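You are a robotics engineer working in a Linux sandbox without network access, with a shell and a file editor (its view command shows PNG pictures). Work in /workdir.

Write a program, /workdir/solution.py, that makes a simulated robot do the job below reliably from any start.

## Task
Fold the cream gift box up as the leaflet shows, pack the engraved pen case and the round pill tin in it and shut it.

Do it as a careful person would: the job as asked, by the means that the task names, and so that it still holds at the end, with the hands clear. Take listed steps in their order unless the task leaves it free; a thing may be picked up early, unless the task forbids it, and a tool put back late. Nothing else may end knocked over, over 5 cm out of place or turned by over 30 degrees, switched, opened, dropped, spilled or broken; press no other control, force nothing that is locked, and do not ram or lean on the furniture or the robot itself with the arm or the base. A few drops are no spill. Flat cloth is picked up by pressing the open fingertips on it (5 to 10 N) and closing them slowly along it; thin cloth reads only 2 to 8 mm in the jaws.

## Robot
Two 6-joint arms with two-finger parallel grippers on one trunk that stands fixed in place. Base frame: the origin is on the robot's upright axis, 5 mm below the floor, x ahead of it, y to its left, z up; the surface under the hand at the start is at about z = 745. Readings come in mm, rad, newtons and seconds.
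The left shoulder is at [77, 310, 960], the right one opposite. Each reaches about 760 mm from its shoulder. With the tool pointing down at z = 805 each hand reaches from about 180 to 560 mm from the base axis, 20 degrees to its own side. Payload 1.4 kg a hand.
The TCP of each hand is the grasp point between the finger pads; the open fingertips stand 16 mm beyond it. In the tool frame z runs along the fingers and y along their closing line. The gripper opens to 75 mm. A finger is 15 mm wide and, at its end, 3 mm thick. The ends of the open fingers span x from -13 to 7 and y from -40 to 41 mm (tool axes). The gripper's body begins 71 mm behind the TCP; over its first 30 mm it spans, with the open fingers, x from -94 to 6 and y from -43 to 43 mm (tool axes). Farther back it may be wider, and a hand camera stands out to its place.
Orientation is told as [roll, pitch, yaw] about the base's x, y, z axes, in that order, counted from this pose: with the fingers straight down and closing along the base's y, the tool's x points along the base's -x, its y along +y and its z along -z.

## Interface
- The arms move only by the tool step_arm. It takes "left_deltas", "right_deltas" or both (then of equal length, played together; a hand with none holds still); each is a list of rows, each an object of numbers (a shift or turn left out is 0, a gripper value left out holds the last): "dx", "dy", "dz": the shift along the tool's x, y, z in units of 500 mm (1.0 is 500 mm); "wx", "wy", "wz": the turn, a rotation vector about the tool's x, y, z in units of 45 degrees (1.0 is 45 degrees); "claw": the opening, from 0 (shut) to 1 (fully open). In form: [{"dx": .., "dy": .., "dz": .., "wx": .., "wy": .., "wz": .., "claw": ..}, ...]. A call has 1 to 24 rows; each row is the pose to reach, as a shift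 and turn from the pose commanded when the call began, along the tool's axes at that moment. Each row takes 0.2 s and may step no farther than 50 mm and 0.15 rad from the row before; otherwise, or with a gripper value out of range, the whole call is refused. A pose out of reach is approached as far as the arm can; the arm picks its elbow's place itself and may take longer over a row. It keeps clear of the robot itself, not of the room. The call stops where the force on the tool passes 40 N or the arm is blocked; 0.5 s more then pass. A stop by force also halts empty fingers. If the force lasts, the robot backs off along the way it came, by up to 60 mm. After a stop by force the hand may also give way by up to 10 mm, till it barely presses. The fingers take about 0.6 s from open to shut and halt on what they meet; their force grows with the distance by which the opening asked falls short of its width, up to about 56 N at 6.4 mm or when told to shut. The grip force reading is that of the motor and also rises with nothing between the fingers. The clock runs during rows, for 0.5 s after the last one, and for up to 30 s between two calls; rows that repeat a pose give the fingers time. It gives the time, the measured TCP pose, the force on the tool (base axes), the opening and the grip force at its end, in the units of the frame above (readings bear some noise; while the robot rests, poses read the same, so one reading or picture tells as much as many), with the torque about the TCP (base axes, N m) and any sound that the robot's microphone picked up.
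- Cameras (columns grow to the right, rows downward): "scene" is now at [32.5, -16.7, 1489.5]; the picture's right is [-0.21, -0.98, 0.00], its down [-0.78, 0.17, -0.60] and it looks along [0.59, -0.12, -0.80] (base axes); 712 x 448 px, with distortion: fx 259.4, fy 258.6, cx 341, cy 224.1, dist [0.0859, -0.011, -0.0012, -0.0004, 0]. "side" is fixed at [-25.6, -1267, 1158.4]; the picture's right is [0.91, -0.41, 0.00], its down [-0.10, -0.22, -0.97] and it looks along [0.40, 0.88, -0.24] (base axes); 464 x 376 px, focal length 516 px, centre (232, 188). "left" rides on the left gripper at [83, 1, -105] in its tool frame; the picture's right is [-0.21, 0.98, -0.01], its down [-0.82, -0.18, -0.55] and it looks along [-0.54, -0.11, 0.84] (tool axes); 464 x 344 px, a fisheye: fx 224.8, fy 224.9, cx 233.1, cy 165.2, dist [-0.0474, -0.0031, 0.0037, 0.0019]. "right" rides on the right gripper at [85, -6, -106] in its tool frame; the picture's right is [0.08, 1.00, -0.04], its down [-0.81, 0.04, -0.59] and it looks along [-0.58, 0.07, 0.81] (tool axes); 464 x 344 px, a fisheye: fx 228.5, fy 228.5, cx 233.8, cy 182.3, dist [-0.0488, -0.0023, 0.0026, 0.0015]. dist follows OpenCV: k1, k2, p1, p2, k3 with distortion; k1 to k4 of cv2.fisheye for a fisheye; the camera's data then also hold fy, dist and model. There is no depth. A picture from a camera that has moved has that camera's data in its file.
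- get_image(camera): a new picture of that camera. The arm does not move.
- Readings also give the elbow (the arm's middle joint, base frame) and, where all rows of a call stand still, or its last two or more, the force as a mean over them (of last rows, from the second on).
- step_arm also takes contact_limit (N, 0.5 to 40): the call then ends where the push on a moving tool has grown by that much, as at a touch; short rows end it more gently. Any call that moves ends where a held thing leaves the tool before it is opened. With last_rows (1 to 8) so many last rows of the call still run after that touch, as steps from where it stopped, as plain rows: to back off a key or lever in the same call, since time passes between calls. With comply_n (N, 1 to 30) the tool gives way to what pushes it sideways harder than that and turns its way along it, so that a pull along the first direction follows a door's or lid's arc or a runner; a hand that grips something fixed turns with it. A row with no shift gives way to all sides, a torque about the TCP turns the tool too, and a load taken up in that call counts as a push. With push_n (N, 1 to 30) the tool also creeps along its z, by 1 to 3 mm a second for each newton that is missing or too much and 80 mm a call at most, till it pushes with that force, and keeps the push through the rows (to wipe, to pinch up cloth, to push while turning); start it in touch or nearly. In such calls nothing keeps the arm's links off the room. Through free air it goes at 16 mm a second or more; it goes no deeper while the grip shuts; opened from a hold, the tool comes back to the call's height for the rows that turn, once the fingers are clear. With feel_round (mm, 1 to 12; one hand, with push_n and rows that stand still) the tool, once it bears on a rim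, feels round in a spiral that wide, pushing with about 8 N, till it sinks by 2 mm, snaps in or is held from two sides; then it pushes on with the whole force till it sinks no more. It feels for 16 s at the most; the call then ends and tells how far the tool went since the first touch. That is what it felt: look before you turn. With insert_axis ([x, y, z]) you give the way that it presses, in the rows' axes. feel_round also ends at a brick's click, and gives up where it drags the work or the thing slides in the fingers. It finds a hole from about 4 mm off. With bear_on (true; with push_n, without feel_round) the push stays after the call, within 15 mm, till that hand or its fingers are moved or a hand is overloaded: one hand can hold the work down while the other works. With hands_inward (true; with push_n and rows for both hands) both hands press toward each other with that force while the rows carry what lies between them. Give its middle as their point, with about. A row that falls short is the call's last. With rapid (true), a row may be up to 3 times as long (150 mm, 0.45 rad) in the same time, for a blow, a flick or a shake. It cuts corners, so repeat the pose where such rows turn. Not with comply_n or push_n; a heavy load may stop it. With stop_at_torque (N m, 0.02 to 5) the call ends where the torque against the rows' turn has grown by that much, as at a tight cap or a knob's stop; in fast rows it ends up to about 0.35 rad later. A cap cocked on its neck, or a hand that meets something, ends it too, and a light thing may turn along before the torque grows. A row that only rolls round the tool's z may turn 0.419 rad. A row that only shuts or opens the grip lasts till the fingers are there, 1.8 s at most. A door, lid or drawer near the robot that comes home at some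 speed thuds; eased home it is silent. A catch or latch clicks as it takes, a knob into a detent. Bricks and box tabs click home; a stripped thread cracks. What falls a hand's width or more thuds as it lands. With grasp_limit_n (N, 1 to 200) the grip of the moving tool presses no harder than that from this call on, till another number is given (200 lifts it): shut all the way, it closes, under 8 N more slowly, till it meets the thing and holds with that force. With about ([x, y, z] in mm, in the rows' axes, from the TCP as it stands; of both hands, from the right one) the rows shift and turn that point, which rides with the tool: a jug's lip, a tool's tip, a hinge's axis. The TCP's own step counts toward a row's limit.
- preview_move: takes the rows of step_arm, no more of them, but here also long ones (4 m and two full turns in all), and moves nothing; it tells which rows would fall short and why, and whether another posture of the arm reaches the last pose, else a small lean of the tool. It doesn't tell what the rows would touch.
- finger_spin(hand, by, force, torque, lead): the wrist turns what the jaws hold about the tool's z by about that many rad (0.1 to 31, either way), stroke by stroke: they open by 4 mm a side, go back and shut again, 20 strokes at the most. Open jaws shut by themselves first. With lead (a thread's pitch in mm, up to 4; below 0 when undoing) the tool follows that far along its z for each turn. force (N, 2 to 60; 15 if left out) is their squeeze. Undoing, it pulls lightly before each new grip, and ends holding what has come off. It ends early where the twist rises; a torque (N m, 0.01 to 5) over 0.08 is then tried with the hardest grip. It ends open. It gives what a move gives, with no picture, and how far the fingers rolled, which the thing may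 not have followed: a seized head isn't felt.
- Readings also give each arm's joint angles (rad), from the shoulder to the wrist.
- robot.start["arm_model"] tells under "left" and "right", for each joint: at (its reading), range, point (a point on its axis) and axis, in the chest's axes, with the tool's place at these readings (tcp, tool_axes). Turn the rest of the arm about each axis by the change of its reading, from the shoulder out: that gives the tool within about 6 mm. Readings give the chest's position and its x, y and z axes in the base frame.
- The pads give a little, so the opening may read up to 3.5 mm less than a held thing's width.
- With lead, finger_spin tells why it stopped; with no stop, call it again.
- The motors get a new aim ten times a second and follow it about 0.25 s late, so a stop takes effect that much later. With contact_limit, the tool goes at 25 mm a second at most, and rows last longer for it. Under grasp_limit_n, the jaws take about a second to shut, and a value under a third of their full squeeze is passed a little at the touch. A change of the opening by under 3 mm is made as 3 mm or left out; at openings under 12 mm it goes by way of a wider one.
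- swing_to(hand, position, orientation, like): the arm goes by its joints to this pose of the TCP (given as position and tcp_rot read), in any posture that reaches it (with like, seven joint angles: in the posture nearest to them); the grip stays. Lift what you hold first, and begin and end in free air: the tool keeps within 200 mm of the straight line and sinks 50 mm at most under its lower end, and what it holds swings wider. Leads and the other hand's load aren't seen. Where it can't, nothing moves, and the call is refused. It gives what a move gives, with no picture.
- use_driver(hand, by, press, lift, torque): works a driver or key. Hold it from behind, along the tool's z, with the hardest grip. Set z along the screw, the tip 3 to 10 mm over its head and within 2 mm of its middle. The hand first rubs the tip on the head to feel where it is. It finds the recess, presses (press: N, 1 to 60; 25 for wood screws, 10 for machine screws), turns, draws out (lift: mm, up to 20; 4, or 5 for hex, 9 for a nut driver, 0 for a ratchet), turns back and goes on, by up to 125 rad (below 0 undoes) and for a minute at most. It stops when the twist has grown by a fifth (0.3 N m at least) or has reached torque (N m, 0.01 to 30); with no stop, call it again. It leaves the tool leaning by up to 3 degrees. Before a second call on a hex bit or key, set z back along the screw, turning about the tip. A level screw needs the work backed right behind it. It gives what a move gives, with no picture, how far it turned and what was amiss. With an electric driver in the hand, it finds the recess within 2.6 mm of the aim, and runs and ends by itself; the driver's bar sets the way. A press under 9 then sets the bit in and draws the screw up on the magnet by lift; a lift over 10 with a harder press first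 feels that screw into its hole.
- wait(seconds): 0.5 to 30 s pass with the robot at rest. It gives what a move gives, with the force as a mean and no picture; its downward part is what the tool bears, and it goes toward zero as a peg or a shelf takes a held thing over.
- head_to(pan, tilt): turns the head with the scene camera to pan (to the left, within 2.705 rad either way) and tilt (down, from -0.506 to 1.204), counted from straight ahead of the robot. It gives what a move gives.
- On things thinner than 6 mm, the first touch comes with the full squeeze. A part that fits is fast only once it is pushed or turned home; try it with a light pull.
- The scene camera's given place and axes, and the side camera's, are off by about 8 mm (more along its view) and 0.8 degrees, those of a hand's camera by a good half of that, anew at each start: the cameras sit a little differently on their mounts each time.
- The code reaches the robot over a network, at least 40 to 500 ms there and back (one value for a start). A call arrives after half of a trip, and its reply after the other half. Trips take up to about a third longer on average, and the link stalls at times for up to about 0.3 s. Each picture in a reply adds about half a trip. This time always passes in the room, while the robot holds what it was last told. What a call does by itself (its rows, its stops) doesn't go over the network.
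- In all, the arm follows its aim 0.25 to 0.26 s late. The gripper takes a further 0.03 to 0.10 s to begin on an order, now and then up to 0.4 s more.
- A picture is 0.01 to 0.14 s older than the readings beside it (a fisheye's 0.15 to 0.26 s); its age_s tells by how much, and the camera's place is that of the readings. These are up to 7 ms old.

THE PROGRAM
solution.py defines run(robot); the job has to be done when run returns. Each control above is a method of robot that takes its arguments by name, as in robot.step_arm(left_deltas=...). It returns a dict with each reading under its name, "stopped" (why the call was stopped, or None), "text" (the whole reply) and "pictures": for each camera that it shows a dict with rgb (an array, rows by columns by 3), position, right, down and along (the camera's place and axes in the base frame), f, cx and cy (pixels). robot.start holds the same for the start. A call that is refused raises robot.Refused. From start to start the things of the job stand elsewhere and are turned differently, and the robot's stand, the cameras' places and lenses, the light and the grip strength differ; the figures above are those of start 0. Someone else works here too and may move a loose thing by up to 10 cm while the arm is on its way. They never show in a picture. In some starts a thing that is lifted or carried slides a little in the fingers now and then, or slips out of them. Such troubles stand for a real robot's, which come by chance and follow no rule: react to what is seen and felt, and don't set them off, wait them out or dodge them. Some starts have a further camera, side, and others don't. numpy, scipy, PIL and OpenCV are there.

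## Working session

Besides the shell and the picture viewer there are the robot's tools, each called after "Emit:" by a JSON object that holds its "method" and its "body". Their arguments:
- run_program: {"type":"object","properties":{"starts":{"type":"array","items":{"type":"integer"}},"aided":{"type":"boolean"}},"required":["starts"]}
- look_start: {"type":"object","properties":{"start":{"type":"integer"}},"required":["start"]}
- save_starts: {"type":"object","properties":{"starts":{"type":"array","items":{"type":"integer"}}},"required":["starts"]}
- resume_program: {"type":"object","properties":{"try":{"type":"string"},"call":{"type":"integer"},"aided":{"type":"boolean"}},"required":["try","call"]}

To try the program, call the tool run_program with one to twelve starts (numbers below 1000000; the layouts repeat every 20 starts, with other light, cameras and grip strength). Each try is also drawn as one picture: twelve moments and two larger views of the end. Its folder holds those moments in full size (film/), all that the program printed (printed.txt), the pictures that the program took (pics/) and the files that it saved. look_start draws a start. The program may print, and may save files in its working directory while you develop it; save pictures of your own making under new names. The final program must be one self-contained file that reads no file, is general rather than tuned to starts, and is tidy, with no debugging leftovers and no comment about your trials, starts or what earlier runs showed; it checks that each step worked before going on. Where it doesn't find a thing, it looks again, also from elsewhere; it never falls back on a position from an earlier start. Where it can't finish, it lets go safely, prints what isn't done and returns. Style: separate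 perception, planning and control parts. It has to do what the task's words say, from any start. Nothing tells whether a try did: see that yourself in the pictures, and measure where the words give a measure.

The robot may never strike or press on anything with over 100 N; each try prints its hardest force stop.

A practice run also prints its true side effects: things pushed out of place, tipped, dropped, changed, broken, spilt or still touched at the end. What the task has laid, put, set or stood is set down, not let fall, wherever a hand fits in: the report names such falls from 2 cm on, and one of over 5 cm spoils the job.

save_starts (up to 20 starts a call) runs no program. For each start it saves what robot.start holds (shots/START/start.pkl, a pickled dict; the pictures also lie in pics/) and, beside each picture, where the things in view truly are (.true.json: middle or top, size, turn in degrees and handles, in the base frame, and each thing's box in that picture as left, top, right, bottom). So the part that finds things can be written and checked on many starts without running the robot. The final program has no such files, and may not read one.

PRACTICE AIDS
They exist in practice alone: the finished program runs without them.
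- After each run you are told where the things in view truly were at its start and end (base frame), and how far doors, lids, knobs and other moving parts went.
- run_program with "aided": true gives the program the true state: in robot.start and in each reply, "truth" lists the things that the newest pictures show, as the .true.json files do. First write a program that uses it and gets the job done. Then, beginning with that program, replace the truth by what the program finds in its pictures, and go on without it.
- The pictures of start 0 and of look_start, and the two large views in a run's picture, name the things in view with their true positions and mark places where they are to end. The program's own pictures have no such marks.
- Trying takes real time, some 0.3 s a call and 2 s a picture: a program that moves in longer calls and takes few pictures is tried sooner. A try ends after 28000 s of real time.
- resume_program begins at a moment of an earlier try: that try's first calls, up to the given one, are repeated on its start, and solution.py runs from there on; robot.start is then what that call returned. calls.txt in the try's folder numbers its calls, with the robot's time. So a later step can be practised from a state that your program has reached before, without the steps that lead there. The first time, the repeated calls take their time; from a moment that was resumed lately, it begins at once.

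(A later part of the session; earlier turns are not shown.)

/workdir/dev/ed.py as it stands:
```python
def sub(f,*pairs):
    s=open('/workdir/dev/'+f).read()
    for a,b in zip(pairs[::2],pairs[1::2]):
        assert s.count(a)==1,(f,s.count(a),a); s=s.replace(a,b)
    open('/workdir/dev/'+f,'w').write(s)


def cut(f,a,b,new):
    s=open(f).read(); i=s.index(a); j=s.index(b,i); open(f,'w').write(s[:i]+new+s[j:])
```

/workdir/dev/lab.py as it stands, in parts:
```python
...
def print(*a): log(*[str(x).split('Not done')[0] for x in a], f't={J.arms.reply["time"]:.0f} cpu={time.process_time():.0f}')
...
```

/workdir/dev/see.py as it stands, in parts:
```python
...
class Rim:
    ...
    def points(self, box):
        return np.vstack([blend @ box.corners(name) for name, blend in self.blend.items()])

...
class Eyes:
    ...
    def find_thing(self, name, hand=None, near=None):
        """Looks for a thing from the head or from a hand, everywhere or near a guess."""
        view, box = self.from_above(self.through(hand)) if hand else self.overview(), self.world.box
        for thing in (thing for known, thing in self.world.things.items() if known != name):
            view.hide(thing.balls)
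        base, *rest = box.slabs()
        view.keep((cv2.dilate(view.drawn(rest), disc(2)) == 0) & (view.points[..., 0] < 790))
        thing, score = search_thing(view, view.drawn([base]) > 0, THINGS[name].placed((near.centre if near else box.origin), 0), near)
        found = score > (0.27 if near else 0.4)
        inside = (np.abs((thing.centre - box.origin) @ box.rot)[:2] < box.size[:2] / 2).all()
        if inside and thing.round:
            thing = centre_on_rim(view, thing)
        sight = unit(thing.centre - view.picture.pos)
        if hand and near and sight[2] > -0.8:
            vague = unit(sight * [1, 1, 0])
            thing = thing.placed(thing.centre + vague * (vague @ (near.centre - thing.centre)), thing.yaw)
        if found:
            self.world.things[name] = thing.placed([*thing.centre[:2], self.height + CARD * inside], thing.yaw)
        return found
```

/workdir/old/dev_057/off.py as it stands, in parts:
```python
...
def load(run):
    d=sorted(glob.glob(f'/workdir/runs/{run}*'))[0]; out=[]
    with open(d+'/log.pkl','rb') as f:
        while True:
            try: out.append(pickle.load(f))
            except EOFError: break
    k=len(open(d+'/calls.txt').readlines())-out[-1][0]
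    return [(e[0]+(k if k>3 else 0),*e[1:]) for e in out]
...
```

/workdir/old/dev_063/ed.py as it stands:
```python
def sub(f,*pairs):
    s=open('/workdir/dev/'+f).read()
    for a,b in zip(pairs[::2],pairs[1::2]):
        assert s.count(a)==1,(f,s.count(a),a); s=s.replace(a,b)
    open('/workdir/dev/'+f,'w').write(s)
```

View /tmp/a.png

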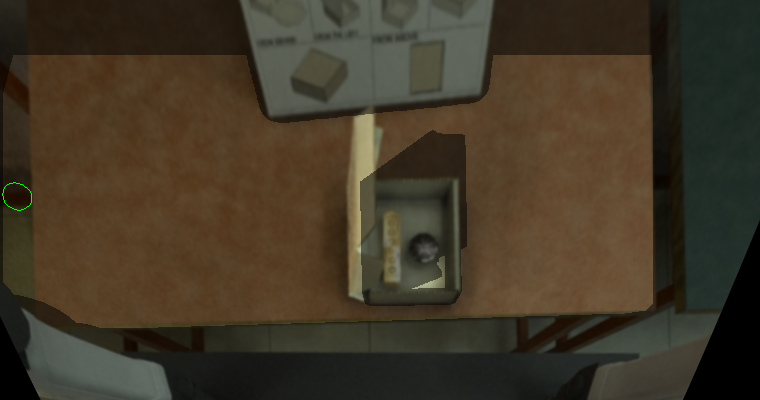

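```bash
cd /workdir/dev && python3 - <<'E'
import pickle,numpy as np
L=pickle.load(open('layouts2.pkl','rb'))
P=np.array([c[:2] for n in range(20) for c,y in L[n]['things'].values()]); print(P.min(0),P.max(0)); print([(int(L[n]['table'][:,1].min()),int(L[n]['table'][:,1].max())) for n in range(20)])
E
sed -n 60,316p plan.py
```

```text
[ 209. -514.] [687. 483.]
[(-700, 550), (-732, 518), (-610, 640), (-672, 578), (-584, 666), (-582, 668), (-628, 622), (-570, 680), (-570, 680), (-570, 680), (-570, 680), (-570, 680), (-570, 680), (-614, 636), (-734, 516), (-576, 674), (-584, 666), (-570, 680), (-570, 680), (-746, 504)]
            rot = axes @ tilt(EY, -angle)
            return Aim(origin + axes @ [-2, place, lift] + rot[:, 0] * span / 2, rot @ grip, gap, -force * EZ)

        span = panel.length + 8
        keys = [(pose(-4, 30, span, span), box), (pose(-4, 0, span, span, 24), box),
                (pose(top, 0, span - 7, span - 7, 20), raised[top]), (pose(top - 12, 40, span + 9, span + 9), raised[top / 2])]
        yield Stroke(hand, keys, [*flat.lying, name, panel.parent], abs(along) * 4 + (34 - top) / 2,
                     pose=pose, top=top, length=panel.length)


def bearing(box, name, along, face, depth):
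    """Where a fingertip is when the finger, whose face runs along `face`, bears on a panel's outside."""
    origin, axes = box.frame(name)
    edge = origin + axes @ [box.panels[name].length, along, -CARD / 2]
    return edge + depth * (face if face @ axes[:, 2] < 0 else -axes[:, 0])


def course(box, name, stations):
    """Shapes that lead through the stations' angles, in steps of about 2 mm at the panel's edge."""
    shapes, edge = [box], [box.panels[name].length, 0, 0]
    for angles in stations:
        start, end = shapes[-1], shapes[-1].folded(angles)
        count = int(0.575 * np.linalg.norm(end.point(name, edge) - start.point(name, edge))) + 1
        shapes += [start.toward(end, (k + 1) / count) for k in range(count)]
    return shapes


def hooks(shapes, name, offsets):
    """One finger hooks under a lifted panel's edge and pushes it through a course."""
    box, axes = shapes[0], shapes[0].flat_axes(name)
    depth = min(box.panels[name].length / 4, box.lift(name) - 1.5)
    rest = box.folded({name: max(0.5 * shapes[-1].angles[name], box.angles[name])})
    for hand, along, sign, lean, cant in product(HANDS, offsets, (1, -1), (10, 18, 26), (0, 15, -15, 30, -30)):
        rot = axes @ tilt(EY, lean) @ tilt(EX, cant) @ pointing(-EZ, sign * EX)

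        def key(shape, force, along=along, sign=sign, lean=lean, rot=rot):
            tip = bearing(shape, name, along, axes @ tilt(EY, lean) @ -EZ, depth) + EZ * 6 * abs(rot[2, 0])
            jam = np.interp(shape.slope(name), (35, 55, 75), (12 - lean / 5, 4, 0)) * (force > 0)
            return Aim(tip - rot[:, 1] * sign * 25, rot, 50, shape.frame(name)[1] @ [-jam, 0, force])

        ready, clear = key(box, 0).moved(axes[:, 0] * 9), key(rest, 0).moved(axes[:, 0] * 5)
        keys = [(ready.moved(EZ * 35), box), (ready, box)] + [(key(s, 8), s) for s in shapes[::-len(shapes) // 3][::-1]]
        keys += [(clear, rest), (clear.moved(EZ * 45), rest)]
        yield Stroke(hand, keys, [*box.lying, name], abs(along) / 20 + abs(cant) / 10 + (26 - lean) / 2, key=key, shapes=shapes)


def curls(shapes):
    """One fingertip rolls the inner wall over into the box, once the other has the front wall upright."""
    box, axes = shapes[0], shapes[0].flat_axes("inner")
    home, height = box.folded(dict.fromkeys(FRONT, 90)), box.size[2]
    upright = min(shape.slope("inner") for shape in shapes if shape.angles["front"] > 89.9)
    for hand, sign, cant, steepest in product(HANDS, (1, -1), (0, 15, -15), (39, 31)):
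        def key(shape, force, gap=None, sign=sign, cant=cant, steepest=steepest):
            slope = shape.slope("inner")
            radius = height - np.interp(slope, (200, 242, 270), (16, 8, 12))
            tip = shape.point("inner", [radius, 0, -CARD / 2 - np.interp(slope, (160, 190), (3, 0))])
            heel = (shape.point("front", [height - 12, 0, -CARD / 2]) - tip) @ axes
            lean = np.clip(np.degrees(np.arctan2(-heel[2], heel[0])), 0, steepest)
            if gap is None:
                gap = heel[0] / np.cos(np.radians(lean)) + np.interp(shape.angles["front"], (45, 70, 80), (30, 8, 0))
            rot = axes @ tilt(EY, lean) @ tilt(EX, cant) @ pointing(-EZ, sign * EX)
            down = np.interp(slope - upright, (0, 20), (0, 1))
            push = axes @ [force * (0.85 * down - 1) - min(force, 2.5) * down, 0, -force * down]
            return Aim(tip + rot[:, 1] * sign * gap / 2, rot, gap, push)

        ready = key(box, 0).moved(-14 * box.frame("inner")[1][:, 2])
        keys = [(ready.moved(EZ * 40), box), (ready, box)] + [(key(s, 5), s) for s in shapes[::-len(shapes) // 3][::-1]]
        keys += [(key(home, 0), home), (key(home, 0, 30).moved(EZ * 70), home)]
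        yield Stroke(hand, keys, ("base", *FRONT), abs(cant) / 5 + 39 - steepest, key=key, shapes=shapes, home=home)


def pinches(name, grips, shapes, depth, pushes=None, touch=()):
    """Shut fingers carry a panel through some shapes. A grip is a point, the fingers' way and a cost."""
    pushes = pushes or [np.zeros(3)] * len(shapes)
    for hand, sign, (point, way, cost) in product(HANDS, (1, -1), grips):
        def key(shape, gap, back=0.0, push=(0, 0, 0), point=point, local=pointing([*way, 0], sign * EZ)):
            origin, axes = shape.frame(name)
            return Aim(origin + axes @ ([*point, 0] - local[:, 2] * back), axes @ local, gap, push)

        keys = [(key(shapes[0], 28, depth + 25), shapes[0]), (key(shapes[0], 28), shapes[0])]
        keys += [(key(shape, CARD, 0, push), shape) for shape, push in zip(shapes[1:], pushes[1:])]
        keys += [(key(shapes[-1], 24, depth + 25), shapes[-1])]
        yield Stroke(hand, keys, (name, shapes[0].panels[name].parent, *touch), cost,
                     key=key, shapes=shapes, pushes=pushes, along=point[1], entry=[keys[1][0]] * 2)


def edge_grips(box, name, depth, offsets=(0,), slants=(0, 0.3, -0.3, 0.6, -0.6)):
    return [((box.panels[name].length - depth, along), (-np.cos(slant), np.sin(slant)), abs(slant) * 10 + abs(along) / 20)
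            for slant in slants for along in offsets]


def scoops(box, name, shapes, pushes):
    """Pinches whose lower finger first slides along the table under the panel's lifted edge."""
    out, lifted, halfway = box.flat_axes(name)[:, 0], shapes[0].frame(name)[1], box.toward(shapes[0], 0.5)
    for pinch in pinches(name, edge_grips(box, name, 22, (0, 30, -30)), shapes, 22, pushes):
        grip, up = pinch.aims[1], lifted[:, 2]
        edge = box.point(name, [box.panels[name].length, pinch.along, 0])
        edge[2] = box.origin[2] + 2.5 + 7 * abs(grip.rot[2, 0])
        before, under = (grip.but(tip=edge + out * reach + up * 14) for reach in (12, -10))
        entry = [before, before.but(push=-1.5 * EZ), under.but(push=-1.5 * EZ),
                 grip.but(tip=bearing(halfway, name, pinch.along, -lifted[:, 0], 22) + up * 14), grip.moved(up * 12.4), grip.but(gap=8)]
        yield Stroke(pinch.hand, [(before.moved(40 * EZ), box), (under, box)] + pinch.keys[1:], pinch.touch, pinch.cost,
                     key=pinch.key, shapes=shapes, pushes=pushes, entry=entry)


def closed(box, lid, flap=None, back=90):
    """The box with its lid turned by some degrees from upright."""
    return box.folded({"back": back, "lid": lid + 90 - back, "flap": flap or box.angles["flap"], **dict.fromkeys(WINGS, 90)})


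def tucking(box):
    """Where the flap is pushed, the lid's angle while the flap is bent in, and its angle once the flap is caught."""
    flap, lid = box.panels["flap"].length, box.panels["lid"].length
    return flap - 14, *np.degrees(np.arccos(np.array([flap + 21, flap - 13]) / lid))


def closers(box):
    """Shut fingers lift the lid; then one finger on the lid and one on the back wall bend it over."""
    axes, rim = box.flat_axes("lid"), box.panels["lid"].length - 25
    upright = box if box.slope("lid") > 75 else box.folded({"back": 80, "lid": max(box.angles["lid"], 8)})
    for hand, sign, cant in product(HANDS, (1, -1), (0, 15, -15)):
        def key(shape, press=0.0, shove=0.0, radius=55.0, lean=None, off=0.0, sign=sign, cant=cant):
            tip, gap = shape.point("lid", [radius, 0, -CARD / 2 - 1 - off]), 0.0
            if lean is None:
                heel = (shape.point("back", [box.size[2] - 10, 0, -CARD / 2]) - tip) @ axes
                lean, gap = min(np.degrees(np.arctan2(-heel[2], heel[0])), 45), min(np.linalg.norm(heel), OPENING)
            rot = axes @ tilt(EY, lean) @ tilt(EX, cant) @ pointing(-EZ, sign * EX)
            return Aim(tip + rot[:, 1] * sign * gap / 2, rot, gap, press * shape.frame("lid")[1][:, 2] - shove * axes[:, 0])

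        if upright is box:
            keys, lifting = [(key(box, off=25), box), (key(box), box)], []
        else:
            lifting = [key(box.toward(upright, k), 1, 0, rim, 70 - 20 * k) for k in np.linspace(0, 1, 5)]
            keys = [(key(box, 0, 0, rim + 60, 70, 10), box), (key(box, 0, 0, rim, 70, 6), box), (lifting[-1], upright), (key(upright), upright)]
        keys += [(key(closed(box, lid), press, shove), closed(box, lid)) for lid, press, shove in ((66, 3, 5), (90, 8, 2))]
        keys += [(key(closed(box, 90), radius=50).moved(40 * EZ), closed(box, 90, 90))]
        yield Stroke(hand, keys, ("lid", "back", "flap", *EARS), abs(cant) / 3, key=key, upright=upright, lifting=lifting,
                     footprint=np.column_stack([box.corners("base"), [15.0] * 4]))


def tuckers(box):
    """Shut fingers back up the front wall and then bend the lid's flap in behind it."""
    axes, (radius, *lids) = box.flat_axes("front"), tucking(box)
    for hand, spin, cant, lean in product(HANDS, (0, 180, 90, -90), (0, 15, -15, 30, -30), (60, 50)):
        def key(shape, name, radius, force=0.0, off=0.0, rot=axes @ tilt(EY, lean) @ tilt(EX, cant) @ tilt(EZ, spin) @ pointing(-EZ, EX)):
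            return Aim(shape.point(name, [radius, 0, -CARD / 2]) + axes[:, 0] * off, rot, 0, -force * axes[:, 0])

        keys = [(key(box, "front", 30, 0, 35), box), (key(box, "front", 25), closed(box, 62, 65))]
        keys += [(key(closed(box, lid, 105), "flap", radius, 5), closed(box, lid, 105)) for lid in lids]
        keys += [(key(closed(box, 90), "lid", box.panels["lid"].length - 15).moved(45 * EZ), closed(box, 90, 90))]
        yield Stroke(hand, keys, ("lid", "flap", *FRONT, *EARS), abs(cant) / 5 + (60 - lean) / 3 + (spin % 180) / 30, key=key)


# ======================================================================================
# Planning: the choices for each step, as one list of strokes for each hand that it takes
# ======================================================================================

def front_shapes(*rows):
    return [dict(zip(FRONT, row)) for row in rows]


def base_spots(*places):
    return [("base", 0, y, abs(y - places[0]) / 20) for y in places]


def to_lift_edge(name, box):
    return [rolls(box, name)]


def to_raise_side(name, box):
    shapes = course(box, name, [{name: angle} for angle in (75, 130, 154) if angle > box.angles[name]])
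    spots = [("base", x * box.panels[name].axes[0, 0], y, 0) for x in (0, -30) for y in (-35, 0, 35)]
    return hooks(shapes, name, (20, -20, 50, -50)), holds([box, shapes[-1]], spots, 22)


def to_turn_ear(name, most, box):
    panel = box.panels[name]
    up = panel.axes[0, 1] * np.sign(panel.hinge[0])
    point = panel.length - 9, up * ((panel.outline[:, 1] * up).max() - 22)
    grips = [(point, (-np.sin(slant), -up * np.cos(slant)), abs(slant - 0.3) * 10) for slant in (0, 0.15, 0.3, 0.5)]
    shapes = [box] + [box.folded({panel.parent: 87, name: a}) for a in (max(50, box.angles[name]), 105, most, 92)]
    spots = [("lid", box.panels["lid"].length / 2, 0, 0), ("inner", box.size[2] / 2, 0, 0)]
    return pinches(name, grips, shapes, 22), holds([box], spots, 10)


def to_raise_front(box):
    shapes = [box.folded(angles) for angles in front_shapes((20, 5, 16), (50, 5, 14), (88, 5, 14), (48, 0, 5))]
    pushes = [force * shape.frame("front")[1][:, 2] for force, shape in zip((0, 1, 3, 0), shapes)]
    return scoops(box, "inner", shapes, pushes), holds([box, shapes[2]], base_spots(30, 0, -30), 20)


def to_crease_top(box):
    depth = box.panels["inner"].length + 4.5
    shapes = [box.folded(angles) for angles in [{"inner": 4}] + front_shapes((35, 45, 4), (24, 110, 4), (36, 64, 4))]
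    pushes = [force * shape.frame("front")[1][:, 2] for force, shape in zip((0, -5, -7, 0), shapes)]
    return (pinches("inner", edge_grips(box, "inner", depth, (0, 20, -20), (0,)), shapes, depth, pushes, ["front"]),
            holds([box], [("back", 22, 0, 0)], 18))


def to_curl_inner(box):
    rest = [box.angles[name] for name in FRONT]
    shapes = course(box, "inner", front_shapes(*np.maximum([(70, 62, 12), (90, 56, 12), (90, 90, 28), (90, 94, 58)], rest)))
    return curls(shapes), holds([box, shapes[-1]], base_spots(30, 0, -30), 15)


def to_raise_back(box):
    shapes = [box.folded({"back": angle}) for angle in (max(38 - box.angles["flap"], 8), 45, 86, 45, 20)]
    pushes = [force * shape.frame("lid")[1][:, 0] for force, shape in zip((0, 1, 2, 0, 0), shapes)]
    return scoops(box, "flap", shapes, pushes), holds([box, shapes[2]], base_spots(-50, -20, 10), 18)


def to_fold_on_lid(name, most, box):
    pressed = box.folded({"base": -box.angles["back"], "lid": 0})
    shapes = course(pressed, name, [{name: angle} for angle in (75, 130) if box.angles[name] < angle < most] + [{name: most}])
    spots = [("lid", box.panels["lid"].length / 2 - x, y, 0) for x in (35, 0) for y in (0, 30, -30)]
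    return hooks(shapes, name, (0, 20, -20)), holds([pressed, shapes[-1]], spots, 22, box)


def to_level(box):
    return [holds([box.folded({"base": 0})], base_spots(10, -20, 40), 2, box)]


def to_shut(box):
    return closers(box), tuckers(box)


def to_carry(goal, box):
    shapes = [box.toward(goal, share) for share in (0, 0.5, 1)]
    return [[stroke for name in SIDES if box.angles[name] > 55
             for stroke in pinches(name, edge_grips(box, name, 22, (0, 35, -35)), shapes, 22)]]


def to_drag(goal, box):
    shapes = [box.toward(goal, share) for share in (0, 0.5, 1)]
    return (drags(shapes, [("base", x, box.size[1] / 2 - 35, abs(x) / 20) for x in (0, 50, -50)]),
            drags(shapes, [("lid", box.size[1] / 2, y, abs(y) / 20) for y in (0, 50, -50)]))


def to_move_thing(name, thing, goal, box):
    """A thing is taken across its width, lifted just over what is in its way and set down."""
    way = np.linspace(thing.centre, goal.centre, 30)
    near = np.linalg.norm(box.balls[:, None, :2] - way[:, :2], axis=-1).min(1) < thing.size[0] / 2 + 15
    level = max(box.balls[near, 2].max(initial=0), thing.centre[2]) + 20
    spins = product(range(0, 360, 30), range(0, 360, 45)) if thing.round else product((0, 180), (0, 180))
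    for hand, (first, last), lean in product(HANDS, spins, (0, 15, -15, 30, -30, 45, -45)):
        def stroke(seen, hand=hand, first=first, last=last, lean=lean):
            low, grip = EZ * (3 + 9 * abs(np.sin(np.radians(lean)))), tilt(EY, lean) @ TOOL_DOWN
            yaw = seen.yaw + np.pi * np.round((thing.yaw - seen.yaw) / np.pi)
            take = Aim(seen.centre + low, turn(EZ, yaw) @ tilt(EZ, first) @ grip, min(thing.size[1] + 26, OPENING))
            put = Aim(goal.centre + low, goal.rot @ tilt(EZ, last) @ grip, thing.size[1] + 12)
            lifted, over = (aim.but(tip=[*aim.tip[:2], level + low[2]], gap=thing.size[1]) for aim in (take, put))
            aims = [take.moved(70 * EZ), take, lifted, lifted.toward(over, 0.5), over, put, put.moved(70 * EZ)]
            return Stroke(hand, [(aim, box) for aim in aims], (name, *box.lying), abs(lean) / 2.5 + take.angle_to(put), goal=goal, redrawn=stroke)

        if np.cos(thing.yaw - goal.yaw + np.radians(first - last)) > -0.8:
            yield stroke(thing)
```

```bash
cd /workdir/dev && python3 - <<'E'
from ed import sub
sub('see.py','''(view.points[..., 0] < 790))''','''(np.abs(view.points[..., :2]) < (790, 620)).all(-1))''')
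E
bash mk; bash simall 0 2 5 7 9 13 17 19 | grep -o "[a-z_:+-]*=[0-9]*\|OK\|Stopped.*\|^[0-9]*:\|Error.*" | tr '\n' ' '; bash mk lab.py; cat lab.py | head -95; cat out
```

```text
0: OK 2: OK 5: OK 7: OK 9: OK 13: OK 17: OK 19: OK 

import pickle, time, builtins, traceback, zlib
np.set_printoptions(precision=1, suppress=True, linewidth=200)
SHORT = {'lid flap':'flap','right front ear':'front ear-','left front ear':'front ear+','right back ear':'back ear-','left back ear':'back ear+','left lid wing':'wing+','right lid wing':'wing-','lid':'lid','inner wall':'inner','wall top':'top','front wall':'front','back wall':'back','left side':'side+','right side':'side-','engraved pen case':'pen case','round pill tin':'pill tin'}
def nick(k): return k.replace('ront ear', 'e').replace('ack ear', 'e').replace('side', 's').replace('wing', 'w')
def log(*a, end='\n'):
    with open('out.txt', 'a') as f: builtins.print(*a, file=f, end=end)
class Rec:
    def __init__(s, robot):
        s.r = robot; s.start = START; s.Refused = robot.Refused; s.n = globals().get('RESUME_N', -1) + 1; s.T = {}; s.f = open('log.pkl', 'wb'); s.state = lambda: None; s.peak = {}
        s.note('start', {}, dict(START, truth=globals().get('RESUME_T', START.get('truth'))))
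    def note(s, name, kw, r):
        for t in r.get('truth') or []:
            k = t['name'].replace('cream gift box', '').strip(); k = SHORT.get(k, k); s.T[k] = dict(t, n=s.n)
            if 'now' in t: s.peak[k] = max(s.peak.get(k, 0), t['now'])
        for l in r.get('text', '').split('\n'):
            if 'heard' in l: log(f'({l.strip()[:30]} #{s.n})', end=' ')
        pickle.dump((s.n, name, kw, r, s.state()), s.f); s.f.flush()
    def __getattr__(s, name):
        def f(**kw):
            r = getattr(s.r, name)(**kw); s.n += 1; s.note(name, kw, r); return r
        return f
def label(step): return (step.func.__name__[3:7] + ':' + nick(step.args[0])) if hasattr(step, 'func') else step.__name__[3:]
def wrap(cls, name, after=None, before=None):
    f = getattr(cls, name)
    def g(*a, **k):
        if before: before(*a, **k)
        r = f(*a, **k)
        if after: after(r, *a, **k)
        return r
    setattr(cls, name, g)
def snapshot(e=None):
    w, A, E = J.world, J.arms, J.eyes; b = w.box
    S = dict(box=(b.size, b.origin, b.yaw, b.angles), table=vars(w.table), things={k: (t.size, t.centre, t.yaw) for k, t in w.things.items()}, scores={h: A.models[h].scores for h in HANDS},
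             cam=(E.first.pos, E.first.rot, E.first.bloom), sent={h: vars(a) for h, a in A.sent.items()}, aim={h: vars(a) for h, a in A.aim.items()}, drive=A.drive, gauge=G, stage=STAGE[0], clicks=A.clicks, expected=e and (e.size, e.origin, e.yaw, e.angles))
    with open('states.pkl', 'ab') as f: pickle.dump((R.n, S), f)
def restore():
    S = pickle.loads(zlib.decompress(RESUME)); w, A, E = J.world, J.arms, J.eyes
    w.box = Box(*S['box']); w.table = Table.__new__(Table); vars(w.table).update(S['table']); w.things = {k: Thing(*t) for k, t in S['things'].items()}; w.doubt = 0
    for h in HANDS: A.models[h].set(S['scores'][h]); A.sent[h] = Aim(**S['sent'][h]); A.aim[h] = Aim(**S['aim'][h])
    A.drive, A.clicks = S['drive'], S['clicks']; G.update(S['gauge']); E.first = World(); E.first.pos, E.first.rot, E.first.bloom = S['cam']; E.height, E.rim = w.box.origin[2], Rim(w.box)
    for k in list(J.stages)[:max(S['stage'], 1)]: del J.stages[k]
G = {'seen': {}}; STAGE = [0]
def own(c): return turn(EZ, G['yaw']) @ (np.array(c) - G['true']) + G['mine']
def tracked(r, E, expected):
    b, T = J.world.box, R.T; o = []
    for k, a in b.angles.items():
        t = T.get(k, {}).get('now', a); old = G['seen'].get(k, (0, 0))
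        if abs(t - old[0]) > 3 or abs(a - old[1]) > 4 or abs(expected.angles[k] - old[1]) > 8:
            o.append(f"{nick(k)}={t:.0f}" + (f"^{R.peak[k]:.0f}" if R.peak.get(k, 0) > t + 8 else '') + (f"~{a:.0f}" if abs(a - t) > 3 else '')); G['seen'][k] = t, a
    if '' in T and np.linalg.norm((b.origin - own(T['']['centre']))[:2]) > 2.5: o.append(f"poserr{(b.origin - own(T['']['centre']))[:2]}")
    if np.linalg.norm(b.origin - expected.origin) > 8 or abs(b.yaw - expected.yaw) > .05: o.append('at %.0f,%.0f,%.0f' % (*b.origin[:2], np.degrees(b.yaw)))
    m = misfit(G.pop('view'), b)
    if m.sum() > 5: o.append(f'misfit{m}')
    R.peak.clear(); log('->', *o, f'#{R.n}'); snapshot(expected)
def adopted(r, E, b):
    T = R.T.get('')
    if T: G.update(true=np.array(T['centre']), mine=b.origin, yaw=(b.yaw - np.radians(T['yaw'])) % (2 * np.pi) - np.pi)
def found(r, E, name, hand=None, near=None):
    t, T = J.world.things.get(name), R.T.get(name)
    e = (t.centre - own(T['centre']))[:2].round() if t and T else t and t.centre[:2].round()
    log(f"see {name[-4:].strip()}{'/' + hand[0] if hand else ''}", e if r else 'NO', end=' ')
def stopped(s, *a): Exception.__init__(s, *a); log(f'STOP#{R.n}({str(a[0])[:45]})', end=' ')
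Stopped.__init__ = stopped
wrap(Eyes, 'track', tracked); wrap(Eyes, 'adopt', adopted); wrap(Eyes, 'find_thing', found)
wrap(Eyes, 'box_view', lambda r, E: G.update(view=r))
wrap(Eyes, 'box_moved', lambda r, E: (lambda m: m > 5 and log(f'MOVED? {m:.0f}', end=' '))(misfit(G.pop('view'), J.world.box)[0]))
_cal = calibrate
def calibrate(box, scene, views):
    b, sh = _cal(box, scene, views)
    log(*(('cal', b.size, b.origin, round(np.degrees(b.yaw)), ''.join(str(min(int(x * 10), 9)) for x in sh), f'#{R.n}') if views else (f'{sh[0]:.2f}',)), end=' '); return b, sh
wrap(Job, 'survey', lambda r, s: (log(), snapshot()))
wrap(Job, 'arrange', lambda r, s, step, vary=0: log(label(step), r[0].hand[0] + '/'.join(f'{x.margin:.0f}' for x in r), end=' '))
wrap(Planner, 'rearrangement', lambda r, s, step, w: log(f"[{label(step)}>{'none' if r is None else ('drag' if r[1] is to_drag else '') + '%.0f,%.0f,%.0f' % (*r[0].origin[:2], np.degrees(r[0].yaw))}]", end=' '))
wrap(Planner, 'thing_move', lambda r, s, name, goals, v: log(f'<{name}>%.0f,%.0f>' % tuple(r.goal.centre[:2]), end=' '))
def made(r, job, robot):
    global J; J = job
    R.state = lambda: dict(sent={h: vars(a) for h, a in J.arms.sent.items()}, aim={h: vars(a) for h, a in J.arms.aim.items()}, drive=dict(J.arms.drive))
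    for i, (k, f) in enumerate(list(job.stages.items())): job.stages[k] = lambda f=f, i=i: (STAGE.__setitem__(0, i), f())
    if 'RESUME' in globals(): restore()
    if 'tweak' in globals(): tweak(job)
wrap(Job, '__init__', made)
_run = run
def print(*a): log(*[str(x).split('Not done')[0] for x in a], f't={J.arms.reply["time"]:.0f} cpu={time.process_time():.0f}')
def run(robot):
    global START; START = robot.wait(seconds=.5) if 'RESUMES' in globals() else robot.start
    if 'RESUMES' in globals(): globals().update(zip(('RESUME', 'RESUME_T', 'RESUME_N'), min(RESUMES, key=lambda r: np.abs(np.array(r[0]) - np.r_[START['chest position'], START['time'] / 20]).sum())[1:]))
    global R; R = Rec(robot)
    try: _run(R)
    except Exception: log(traceback.format_exc()[-900:])
# out N [all]: the last N runs; steps that went as planned are shortened unless "all" is given
for r in $(bash /workdir/dev/last ${1:-1}); do echo "== $(basename $r)"; python - $r/out.txt $2 <<'P'
import sys,re
L=open(sys.argv[1]).read().split('\n'); key=lambda l:l.split(' ')[0]
for i,l in enumerate(L):
    l=re.sub(r'\[ ','[',re.sub(r'\.0?([], ])',r'\1',re.sub(' +',' ',l))).replace('stopped in row ','').replace(' hand)',')')
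    off=[abs(int(a)-int(b)) for k,a,b in re.findall(r'(\S+)=(-?\d+)(?:\^\d+)?~(-?\d+)',l) if k not in('top','inner')]
    plain=re.match(r'lift|turn|rais:|\[',l) and not re.search(r'STOP|MOVED|misfit|poserr| at |see|none',l) and max(off,default=0)<8 and (l[0]=='[' or key(l) not in map(key,L[:i]+L[i+1:]))
    if plain and len(sys.argv)<3: print(key(l).split('>')[0].replace('lift','l').replace('turn','t') if l[0]!='[' else '>'+l.split('>')[1].split(']')[0]+l[l.rindex('#'):],end=' ')
    elif i==0 and len(sys.argv)<3: print(re.sub(r'\.\d+','',l[10:]))
    elif l: print(l)
P
done
```

Emit:
{"method": "run_program", "body": {"starts": [2,5,7,17], "aided": true}}

```text
start 2: the program ran to its end; ended at 1811 s after 674 calls; force stops 0; side effects: none; picture: runs/066_start2/film.png
truly, at the start (base frame, mm): cream gift box middle [381.0, 112.0, 740.0], turned -168.0 degrees; engraved pen case middle [459.0, -290.0, 749.0], turned 173.0 degrees; cream gift box inside top [381.0, 110.0, 742.0], turned -168.0 degrees; round pill tin middle [393.0, 386.0, 748.0], turned 4.0 degrees; cream gift box wall top middle [354.0, 241.0, 740.0], turned to -0.0 degrees (shut 90.0, open 0.0); cream gift box front wall middle [360.0, 215.0, 740.0], turned to -0.0 degrees (shut 90.0, open 0.0); cream gift box inner wall middle [349.0, 267.0, 740.0], turned to 0.0 degrees (shut 90.0, open 0.0); cream gift box left front ear middle [478.0, 242.0, 740.0], turned to -0.0 degrees (shut 90.0, open 0.0); cream gift box right front ear middle [240.0, 193.0, 740.0], turned to -0.0 degrees (shut 90.0, open 0.0); cream gift box left side middle [500.0, 136.0, 740.0], turned to 0.0 degrees (shut 90.0, open 0.0); cream gift box right side middle [262.0, 88.0, 740.0], turned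 to 0.0 degrees (shut 90.0, open 0.0); cream gift box back wall middle [402.0, 9.0, 740.0], turned to -0.0 degrees (shut 90.0, open 0.0); cream gift box left back ear middle [521.0, 34.0, 740.0], turned to 0.0 degrees (shut 90.0, open 0.0); cream gift box right back ear middle [283.0, -15.0, 740.0], turned to 0.0 degrees (shut 90.0, open 0.0); cream gift box lid flap middle [441.0, -182.0, 740.0], turned to 0.0 degrees (shut 90.0, open 0.0); cream gift box lid middle [422.0, -89.0, 740.0], turned to 0.0 degrees (shut 90.0, open 0.0)
truly, at the end (base frame, mm): cream gift box middle [378.0, 46.0, 740.0], turned 180.0 degrees; engraved pen case middle [460.0, -295.0, 749.0], turned 177.0 degrees; cream gift box inside top [378.0, 45.0, 742.0], turned 180.0 degrees; round pill tin middle [393.0, 386.0, 748.0], turned 4.0 degrees; cream gift box lid flap middle [377.0, -254.0, 740.0], turned to -0.0 degrees (shut 90.0, open 0.0); cream gift box inner wall middle [378.0, 161.0, 793.0], turned to 19.4 degrees (shut 90.0, open 0.0); cream gift box wall top middle [378.0, 168.0, 768.0], turned to 55.3 degrees (shut 90.0, open 0.0)
truly, parts that move: cream gift box wall top turns from 90 (shut) to 0 (open) degrees: -0 at the start, -1.1 to 101.6 on the way, 55.3 at the end; cream gift box front wall turns from 90 (shut) to 0 (open) degrees: -0 at the start, -0.7 to 92 on the way, 31.6 at the end; cream gift box inner wall turns from 90 (shut) to 0 (open) degrees: 0 at the start, 0 to 41.2 on the way, 19.4 at the end; cream gift box left front ear turns from 90 (shut) to 0 (open) degrees: -0 at the start, -9.9 to 156.8 on the way, 87.8 at the end; cream gift box right front ear turns from 90 (shut) to 0 (open) degrees: -0 at the start, -14.1 to 156.8 on the way, 87.6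 at the end; cream gift box left side turns from 90 (shut) to 0 (open) degrees: 0 at the start, 0 to 139.2 on the way, 83 at the end; cream gift box right side turns from 90 (shut) to 0 (open) degrees: 0 at the start, 0 to 141.2 on the way, 84.1 at the end; cream gift box back wall turns from 90 (shut) to 0 (open) degrees: -0 at the start, -0.6 to 0.5 on the way, -0 at the end

start 5: the program ran to its end; ended at 1378 s after 584 calls; force stops 0; side effects: none; picture: runs/066_start5/film.png
truly, at the start (base frame, mm): cream gift box middle [483.0, 115.0, 744.0], turned -178.0 degrees; engraved pen case middle [570.0, -352.0, 753.0], turned -76.0 degrees; cream gift box inside top [483.0, 113.0, 746.0], turned -178.0 degrees; round pill tin middle [433.0, 456.0, 753.0], turned 110.0 degrees; cream gift box right back ear middle [364.0, -2.0, 744.0], turned to 0.0 degrees (shut 90.0, open 0.0); cream gift box right lid wing middle [377.0, -114.0, 744.0], turned to 0.0 degrees (shut 90.0, open 0.0); cream gift box right side middle [361.0, 112.0, 744.0], turned to 0.0 degrees (shut 90.0, open 0.0); cream gift box right front ear middle [358.0, 225.0, 744.0], turned to -0.0 degrees (shut 90.0, open 0.0); cream gift box back wall middle [486.0, 1.0, 744.0], turned to -0.0 degrees (shut 90.0, open 0.0); cream gift box lid middle [489.0, -108.0, 744.0], turned to 0.0 degrees (shut 90.0, open 0.0); cream gift box front wall middle [480.0, 229.0, 744.0], turned to -0.0 degrees (shut 90.0, open 0.0); cream gift box wall top middle [479.0, 258.0, 744.0], turned to -0.0 degrees (shut 90.0, open 0.0); cream gift box lid flap middle [492.0, -212.0, 744.0], turned to 0.0 degrees (shut 90.0, open 0.0); cream gift box inner wall middle [478.0, 287.0, 744.0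], turned to -0.0 degrees (shut 90.0, open 0.0); cream gift box left lid wing middle [600.0, -108.0, 744.0], turned to 0.0 degrees (shut 90.0, open 0.0); cream gift box left back ear middle [608.0, 5.0, 744.0], turned to 0.0 degrees (shut 90.0, open 0.0)
truly, at the end (base frame, mm): cream gift box middle [437.0, 396.0, 757.0], turned -163.0 degrees; engraved pen case middle [570.0, -352.0, 753.0], turned -76.0 degrees; cream gift box inside top [438.0, 394.0, 758.0], turned -163.0 degrees; round pill tin middle [434.0, 465.0, 753.0], turned 105.0 degrees; cream gift box right front ear middle [348.0, 452.0, 798.0], turned to 90.3 degrees (shut 90.0, open 0.0); cream gift box inner wall middle [393.0, 542.0, 819.0], turned to 12.9 degrees (shut 90.0, open 0.0); cream gift box left front ear middle [481.0, 494.0, 799.0], turned to 85.9 degrees (shut 90.0, open 0.0); cream gift box right side middle [344.0, 364.0, 783.0], turned to 83.8 degrees (shut 90.0, open 0.0); cream gift box wall top middle [398.0, 527.0, 795.0], turned to 18.0 degrees (shut 90.0, open 0.0); cream gift box front wall middle [405.0, 502.0, 782.0], turned to 16.9 degrees (shut 90.0, open 0.0); cream gift box left side middle [534.0, 421.0, 783.0], turned to 82.3 degrees (shut 90.0, open 0.0); cream gift box right back ear middle [396.0, 291.0, 773.0], turned to 88.2 degrees (shut 90.0, open 0.0); cream gift box left back ear middle [531.0, 331.0, 774.0], turned to 87.5 degrees (shut 90.0, open 0.0); cream gift box back wall middle [470.0, 288.0, 744.0], turned to 8.6 degrees (shut 90.0, open 0.0); cream gift box lid middle [501.0, 184.0, 753.0], turned to 5.9 degrees (shut 90.0, open 0.0)
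truly, parts that move: cream gift box right back ear turns from 90 (shut) to 0 (open) degrees: 0 at the start, -22 to 157 on the way, 88.2 at the end; cream gift box right lid wing turns from 90 (shut) to 0 (open) degrees: 0 at the start, -1.2 to 0 on the way, -0.9 at the end; cream gift box right side turns from 90 (shut) to 0 (open) degrees: 0 at the start, 0 to 144.1 on the way, 83.8 at the end; cream gift box right front ear turns from 90 (shut) to 0 (open) degrees: -0 at the start, -22.1 to 157.3 on the way, 90.3 at the end; cream gift box back wall turns from 90 (shut) to 0 (open) degrees: -0 at the start, -0.7 to 13 on the way, 8.6 at the end; cream gift box lid turns from 90 (shut) to 0 (open) degrees: 0 at the start, 0 to 13 on the way, 5.9 at the end; cream gift box front wall turns from 90 (shut) to 0 (open) degrees: -0 at the start, -0.9 to 90.6 on the way, 16.9 at the end; cream gift box wall top turns from 90 (shut) to 0 (open) degrees: -0 at the start, -4.9 to 107.3 on the way, 18 at the end

start 7: the program ran to its end; ended at 1676 s after 697 calls; force stops 0; side effects: none; picture: runs/066_start7/film.png
truly, at the start (base frame, mm): cream gift box middle [360.0, 168.0, 750.0], turned 171.0 degrees; engraved pen case middle [490.0, -247.0, 759.0], turned 24.0 degrees; cream gift box inside top [360.0, 166.0, 752.0], turned 171.0 degrees; round pill tin middle [209.0, 352.0, 759.0], turned 171.0 degrees; cream gift box right front ear middle [262.0, 291.0, 750.0], turned to -0.0 degrees (shut 90.0, open 0.0); cream gift box front wall middle [378.0, 275.0, 750.0], turned to -0.0 degrees (shut 90.0, open 0.0); cream gift box right side middle [245.0, 186.0, 750.0], turned to 0.0 degrees (shut 90.0, open 0.0); cream gift box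 wall top middle [383.0, 305.0, 750.0], turned to -0.0 degrees (shut 90.0, open 0.0); cream gift box inner wall middle [387.0, 334.0, 750.0], turned to -0.0 degrees (shut 90.0, open 0.0); cream gift box right back ear middle [228.0, 80.0, 750.0], turned to 0.0 degrees (shut 90.0, open 0.0); cream gift box left front ear middle [493.0, 253.0, 750.0], turned to -0.0 degrees (shut 90.0, open 0.0); cream gift box back wall middle [343.0, 60.0, 750.0], turned to -0.0 degrees (shut 90.0, open 0.0); cream gift box left side middle [476.0, 149.0, 750.0], turned to 0.0 degrees (shut 90.0, open 0.0); cream gift box lid flap middle [310.0, -139.0, 750.0], turned to 0.0 degrees (shut 90.0, open 0.0); cream gift box left back ear middle [458.0, 43.0, 750.0], turned to 0.0 degrees (shut 90.0, open 0.0); cream gift box right lid wing middle [220.0, -28.0, 750.0], turned to 0.0 degrees (shut 90.0, open 0.0)
truly, at the end (base frame, mm): cream gift box middle [403.0, 154.0, 751.0], turned 172.0 degrees; engraved pen case middle [490.0, -247.0, 759.0], turned 24.0 degrees; cream gift box inside top [403.0, 152.0, 752.0], turned 172.0 degrees; round pill tin middle [209.0, 352.0, 759.0], turned 171.0 degrees; cream gift box wall top middle [416.0, 243.0, 807.0], turned to 44.8 degrees (shut 90.0, open 0.0); cream gift box inner wall middle [412.0, 216.0, 803.0], turned to 70.9 degrees (shut 90.0, open 0.0); cream gift box right front ear middle [351.0, 241.0, 779.0], turned to 88.1 degrees (shut 90.0, open 0.0); cream gift box front wall middle [416.0, 240.0, 777.0], turned to 78.7 degrees (shut 90.0, open 0.0); cream gift box left front ear middle [476.0, 219.0, 778.0], turned to 95.5 degrees (shut 90.0, open 0.0); cream gift box right side middle [312.0, 167.0, 778.0], turned to 86.2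 degrees (shut 90.0, open 0.0)
truly, parts that move: cream gift box right front ear turns from 90 (shut) to 0 (open) degrees: -0 at the start, -27.8 to 157.4 on the way, 88.1 at the end; cream gift box front wall turns from 90 (shut) to 0 (open) degrees: -0 at the start, -0.9 to 117.4 on the way, 78.7 at the end; cream gift box right side turns from 90 (shut) to 0 (open) degrees: 0 at the start, 0 to 146.3 on the way, 86.2 at the end; cream gift box wall top turns from 90 (shut) to 0 (open) degrees: -0 at the start, -0.3 to 86.3 on the way, 44.8 at the end; cream gift box inner wall turns from 90 (shut) to 0 (open) degrees: -0 at the start, -0 to 130.7 on the way, 70.9 at the end; cream gift box right back ear turns from 90 (shut) to 0 (open) degrees: 0 at the start, -27.8 to 156.9 on the way, 89.5 at the end; cream gift box left front ear turns from 90 (shut) to 0 (open) degrees: -0 at the start, -11 to 160.7 on the way, 95.5 at the end; cream gift box back wall turns from 90 (shut) to 0 (open) degrees: -0 at the start, -1 to 0.3 on the way, -0 at the end

start 17: the program ran to its end; ended at 1849 s after 829 calls; force stops 0; side effects: none; picture: runs/066_start17/film.png
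truly, at the start (base frame, mm): cream gift box middle [424.0, 104.0, 737.0], turned 24.0 degrees; engraved pen case middle [435.0, -277.0, 746.0], turned -1.0 degrees; cream gift box inside top [423.0, 106.0, 739.0], turned 24.0 degrees; round pill tin middle [569.0, 345.0, 746.0], turned -81.0 degrees; cream gift box left front ear middle [351.0, -51.0, 737.0], turned to -0.0 degrees (shut 90.0, open 0.0); cream gift box left side middle [305.0, 51.0, 737.0], turned to 0.0 degrees (shut 90.0, open 0.0); cream gift box wall top middle [481.0, -24.0, 737.0], turned to -0.0 degrees (shut 90.0, open 0.0); cream gift box inner wall middle [493.0, -51.0, 737.0], turned to -0.0 degrees (shut 90.0, open 0.0); cream gift box lid flap middle [294.0, 394.0, 737.0], turned to 0.0 degrees (shut 90.0, open 0.0); cream gift box front wall middle [469.0, 3.0, 737.0], turned to -0.0 degrees (shut 90.0, open 0.0); cream gift box left back ear middle [261.0, 152.0, 737.0], turned to 0.0 degrees (shut 90.0, open 0.0); cream gift box lid middle [336.0, 302.0, 737.0], turned to -0.0 degrees (shut 90.0, open 0.0); cream gift box left lid wing middle [225.0, 256.0, 737.0], turned to 0.0 degrees (shut 90.0, open 0.0); cream gift box right lid wing middle [443.0, 354.0, 737.0], turned to 0.0 degrees (shut 90.0, open 0.0); cream gift box back wall middle [379.0, 205.0, 737.0], turned to -0.0 degrees (shut 90.0, open 0.0); cream gift box right front ear middle [588.0, 56.0, 737.0], turned to -0.0 degrees (shut 90.0, open 0.0)
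truly, at the end (base frame, mm): cream gift box middle [402.0, -56.0, 737.0], turned 7.0 degrees; engraved pen case middle [394.0, -17.0, 749.0], turned 7.0 degrees; cream gift box inside top [402.0, -55.0, 739.0], turned 7.0 degrees; round pill tin middle [404.0, -80.0, 749.0], turned -103.0 degrees; cream gift box lid flap middle [392.0, 26.0, 955.0], turned to -5.4 degrees (shut 90.0, open 0.0); cream gift box wall top middle [412.0, -137.0, 791.0], turned to 80.4 degrees (shut 90.0, open 0.0)
truly, parts that move: cream gift box left front ear turns from 90 (shut) to 0 (open) degrees: -0 at the start, -22.1 to 156.6 on the way, 89.6 at the end; cream gift box left side turns from 90 (shut) to 0 (open) degrees: 0 at the start, 0 to 144.1 on the way, 89.1 at the end; cream gift box wall top turns from 90 (shut) to 0 (open) degrees: -0 at the start, -1.9 to 115 on the way, 80.4 at the end; cream gift box inner wall turns from 90 (shut) to 0 (open) degrees: -0 at the start, -0 to 129.9 on the way, 98.7 at the end; cream gift box lid flap turns from 90 (shut) to 0 (open) degrees: 0 at the start, -44.8 to 100.2 on the way, -5.4 at the end; cream gift box front wall turns from 90 (shut) to 0 (open) degrees: -0 at the start, -1.6 to 91.3 on the way, 89.5 at the end; cream gift box left back ear turns from 90 (shut) to 0 (open) degrees: 0 at the start, -22 to 156.3 on the way, 88.3 at the end; cream gift box lid turns from 90 (shut) to 0 (open) degrees: -0 at the start, -1.9 to 90.3 on the way, 50.8 at the end
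```

```bash
cd /workdir/dev && bash out 4 | cut -c1-330
```

```text
== 066_start2
cal [196 163 46] [377 115 739] 12 99496677799698677767877998777 #107 see case [7 -0] see tin [-3 2] 
l:s+ rais:s+ l:s- rais:s- t:fe+ >383,111,2#244 t:fe- >314,94,5#275 t:be+ >379,92,2#306 t:be- lift:inner l18 -> inner=10^27 #346
lift:inner l18 -> inner=17^39 #365
raise_front l25/20 -> front=43^86 top=-1^7~4 inner=13^26 fe+=90 #388
crease_top l14/25 -> front=38 top=58^102~54 #408
curl_inner l22/21 -> front=47^91~44 top=58^94~83 inner=18^28~96 #461
curl_inner l20/20 STOP#469(4 (left): the held thing ) -> front=52^69~41 top=38^58~77 inner=13~91 at 379,90,1 #481
curl_inner l21/21 STOP#490(2 (left): the held thing ) -> front=52^72~44 at 379,78,1 #502
curl_inner l21/21 STOP#511(2 (left): the held thing ) -> front=52^72~44 top=37~83 at 376,64,1 #523
curl_inner l21/21 STOP#533(2 (left): the held thing ) -> front=52^80~19 top=24^38~2 inner=12~102 at 375,54,0 misfit[2.8 2.2] #545
raise_front l6/20 STOP#557(the card is not between the fingers) -> front=52^72~56 top=32~20 inner=15~21 #569
curl_inner l22/20 -> front=53^92 top=56^98~60 inner=19^41~15 #622
curl_inner l14/21 -> front=32^91~21 top=55^95~68 inner=19~98 #670
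Stopped because the front wall doesn't lock t=1811 cpu=60
== 066_start5
cal [192 176 52 ] [492 114 743 ] 2 95899986868687789897996888966 #106 see case [8 -4] see tin [-2 1] 
l:s- rais:s- r25/25 -> s-=85^144~80 fe-=-9^0~0 be-=-9^0~0 #156
>396,91,-2#169 l:s+ rais:s+ t:fe+ t:fe- >374,10,1#274 t:be+ t:be- lift:inner l18 -> inner=10^29~6 #329
lift:inner l18 -> inner=16^39~11 #345
raise_front l25/14 -> front=44^88~40 inner=13^25~17 #368
>408,49,-3#381 crease_top l11/25 -> front=37 top=60^107~56 inner=13~10 #399
curl_inner l14/15 -> front=41^82 top=60^90~82 inner=18^27~97 #447
curl_inner l20/15 STOP#462(3 (left): the held thing ) -> front=10^91~40 top=10^76~0 inner=11^24~60 back=13~8 lid=13~0 flap=5~0 s+=82~41 fe+=90~40 be+=88~-16 w+=0~48 fe-=90~0 be-=89~0 poserr[135.6 110.3] at 616,469,-4 misfit[23.2 142.8] #485
[curl_inner>375,60,-0] <pill tin>410,-250> (heard: thud #486) see tin/l [-21 -10] STOP#492(the thing is not between the fingers) see tin NO see tin [118 -63] -> front=17 top=18~0 inner=13~33 back=9 lid=6~0 s+=82^92 fe+=86~40 be+=88~96 w+=1~89 fe-=90^124 poserr[4.7 2.4] at 453,399,13 misfit[1.2 21.7] #503
<pill tin>550,600> see tin/l NO see tin NO see tin NO see tin/l [-147 -469] -> poserr[4.7 2.4] misfit[0.9 21.4] #516
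<pill tin>445,-425> see tin/r NO STOP#522(the thing is not between the fingers) see tin NO see tin NO see tin/l [-147 -467] -> poserr[4.7 2.5] misfit[1 21.6] #538
<pill tin>445,-425> see tin/r NO STOP#544(the thing is not between the fingers) see tin NO see tin NO see tin/l [-147 -467] -> poserr[4.7 2.4] misfit[1.1 21.2] #560
<pill tin>445,-425> see tin/r NO STOP#565(the thing is not between the fingers) see tin NO see tin NO see tin/l [-147 -469] -> poserr[4.6 2.5] misfit[0.9 20.8] #580
Stopped because the pill tin is in the way t=1378 cpu=68
== 066_start7
cal [181 164 54] [363 173 745 ] -8 99676767879867998967989798789 #105 see case [2 -1] see tin [-2 0] 
l:s+ [rais:s+>drag331,91,-18] -> at 341,109,-14 #140
rais:s+ >391,93,-13#182 l:s- rais:s- l11/12 -> s-=86^146 fe-=-12^0~0 be-=-12^0~0 #231
t:fe+ t:fe- >332,89,-1#283 turn:be+ r21/25 -> be+=90^156~105 #304
>383,133,-5#316 t:be- l:inner raise_front l25/11 -> front=44^88 inner=10^20~14 #379
crease_top l9/25 -> front=39 top=48^86~51 inner=8^18 #399
curl_inner l18/11 -> front=68^115 top=48^70 inner=12 fe+=95^159~90 #455
curl_inner l20/11 -> front=69^117 top=48^71 inner=12 #506
curl_inner l20/11 -> front=76^93 top=47^61~91 inner=73^131~14 s+=89 fe+=88^117 s-=89 #557
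curl_inner l16/12 STOP#567(out of reach) -> front=85 top=45~81 inner=71~8 s+=84 #579
curl_inner l12/6 STOP#594(out of reach) STOP#595(out of reach) STOP#596(6 (left): the arm was blo) -> inner=71~8 at 392,141,-9 #606
curl_inner l12/6 -> front=78^89 top=46^64~90 inner=73^104~10 s+=88 at 401,158,-7 #645
curl_inner l12/6 STOP#657(out of reach) STOP#658(out of reach) -> front=79^91 top=45~87 inner=72~9 fe+=94~91 be+=85~102 #669
curl_inner l12/6 STOP#681(out of reach) STOP#682(out of reach) -> front=79^91 inner=71~11 be+=78~102 #693
Stopped because the front wall doesn't lock t=1676 cpu=60
== 066_start17
cal [206 167 53] [427 104 736] 204 76667664974756665866899587957 #104 see case [1 -5] see tin [1 -3] 
l:s+ rais:s+ r23/25 -> s+=85^144 fe+=-9^0~0 be+=-9^0~0 #155
l:s- rais:s- t:fe+ >372,-31,185#240 t:fe- >390,-3,176#273 t:be+ t:be- lift:inner r17 -> inner=9^26 #330
lift:inner r17 -> inner=15^36 #348
raise_front r16/15 -> front=46^89 inner=12^24 #371
>375,-60,180#384 crease_top r11/25 -> front=37^46~40 top=58^103~26 inner=12~38 #402
curl_inner r13/16 -> front=30^91~34 top=64^115~33 inner=18^37~38 #453
curl_inner r24/15 -> front=52^91 top=64^97~44 inner=17~40 #506
curl_inner r13/16 (heard: click, click #547) -> front=90 top=80 inner=99^130 s+=89 s-=89 #555
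>386,-47,171#568 l:w+ l:w- l:flap raise_back l25/25 -> back=22^77 #649
fold:w+ l24/25 -> back=27 w+=98^172 #676
>393,-9,198#689 fold:w- l25/13 -> w-=97^172 #716
fold:flap l25/21 -> flap=56^100~59 #738
[shut>407,-61,187] <pen case>410,-390> see case/r [-1 -3] STOP#744(the thing is not between the fingers) see case NO see case [2 -6] -> #754
-> #767
shut l25/25 see case [2 -6] <pen case>401,-25> see case/r [2 -4] see case [-1 0] -> #782
see tin [1 -3] <pill tin>409,-89> see tin/l [1 -3] see tin [-2 -1] -> #798
see case [-1 0] see tin [-4 -1] shut l25/25 -> back=83~96 lid=51^90~91 flap=-5^84~88 fe+=90~103 be+=88~56 fe-=90~96 misfit[0 6.9] #829
The box is folded, packed and shut t=1849 cpu=89
```

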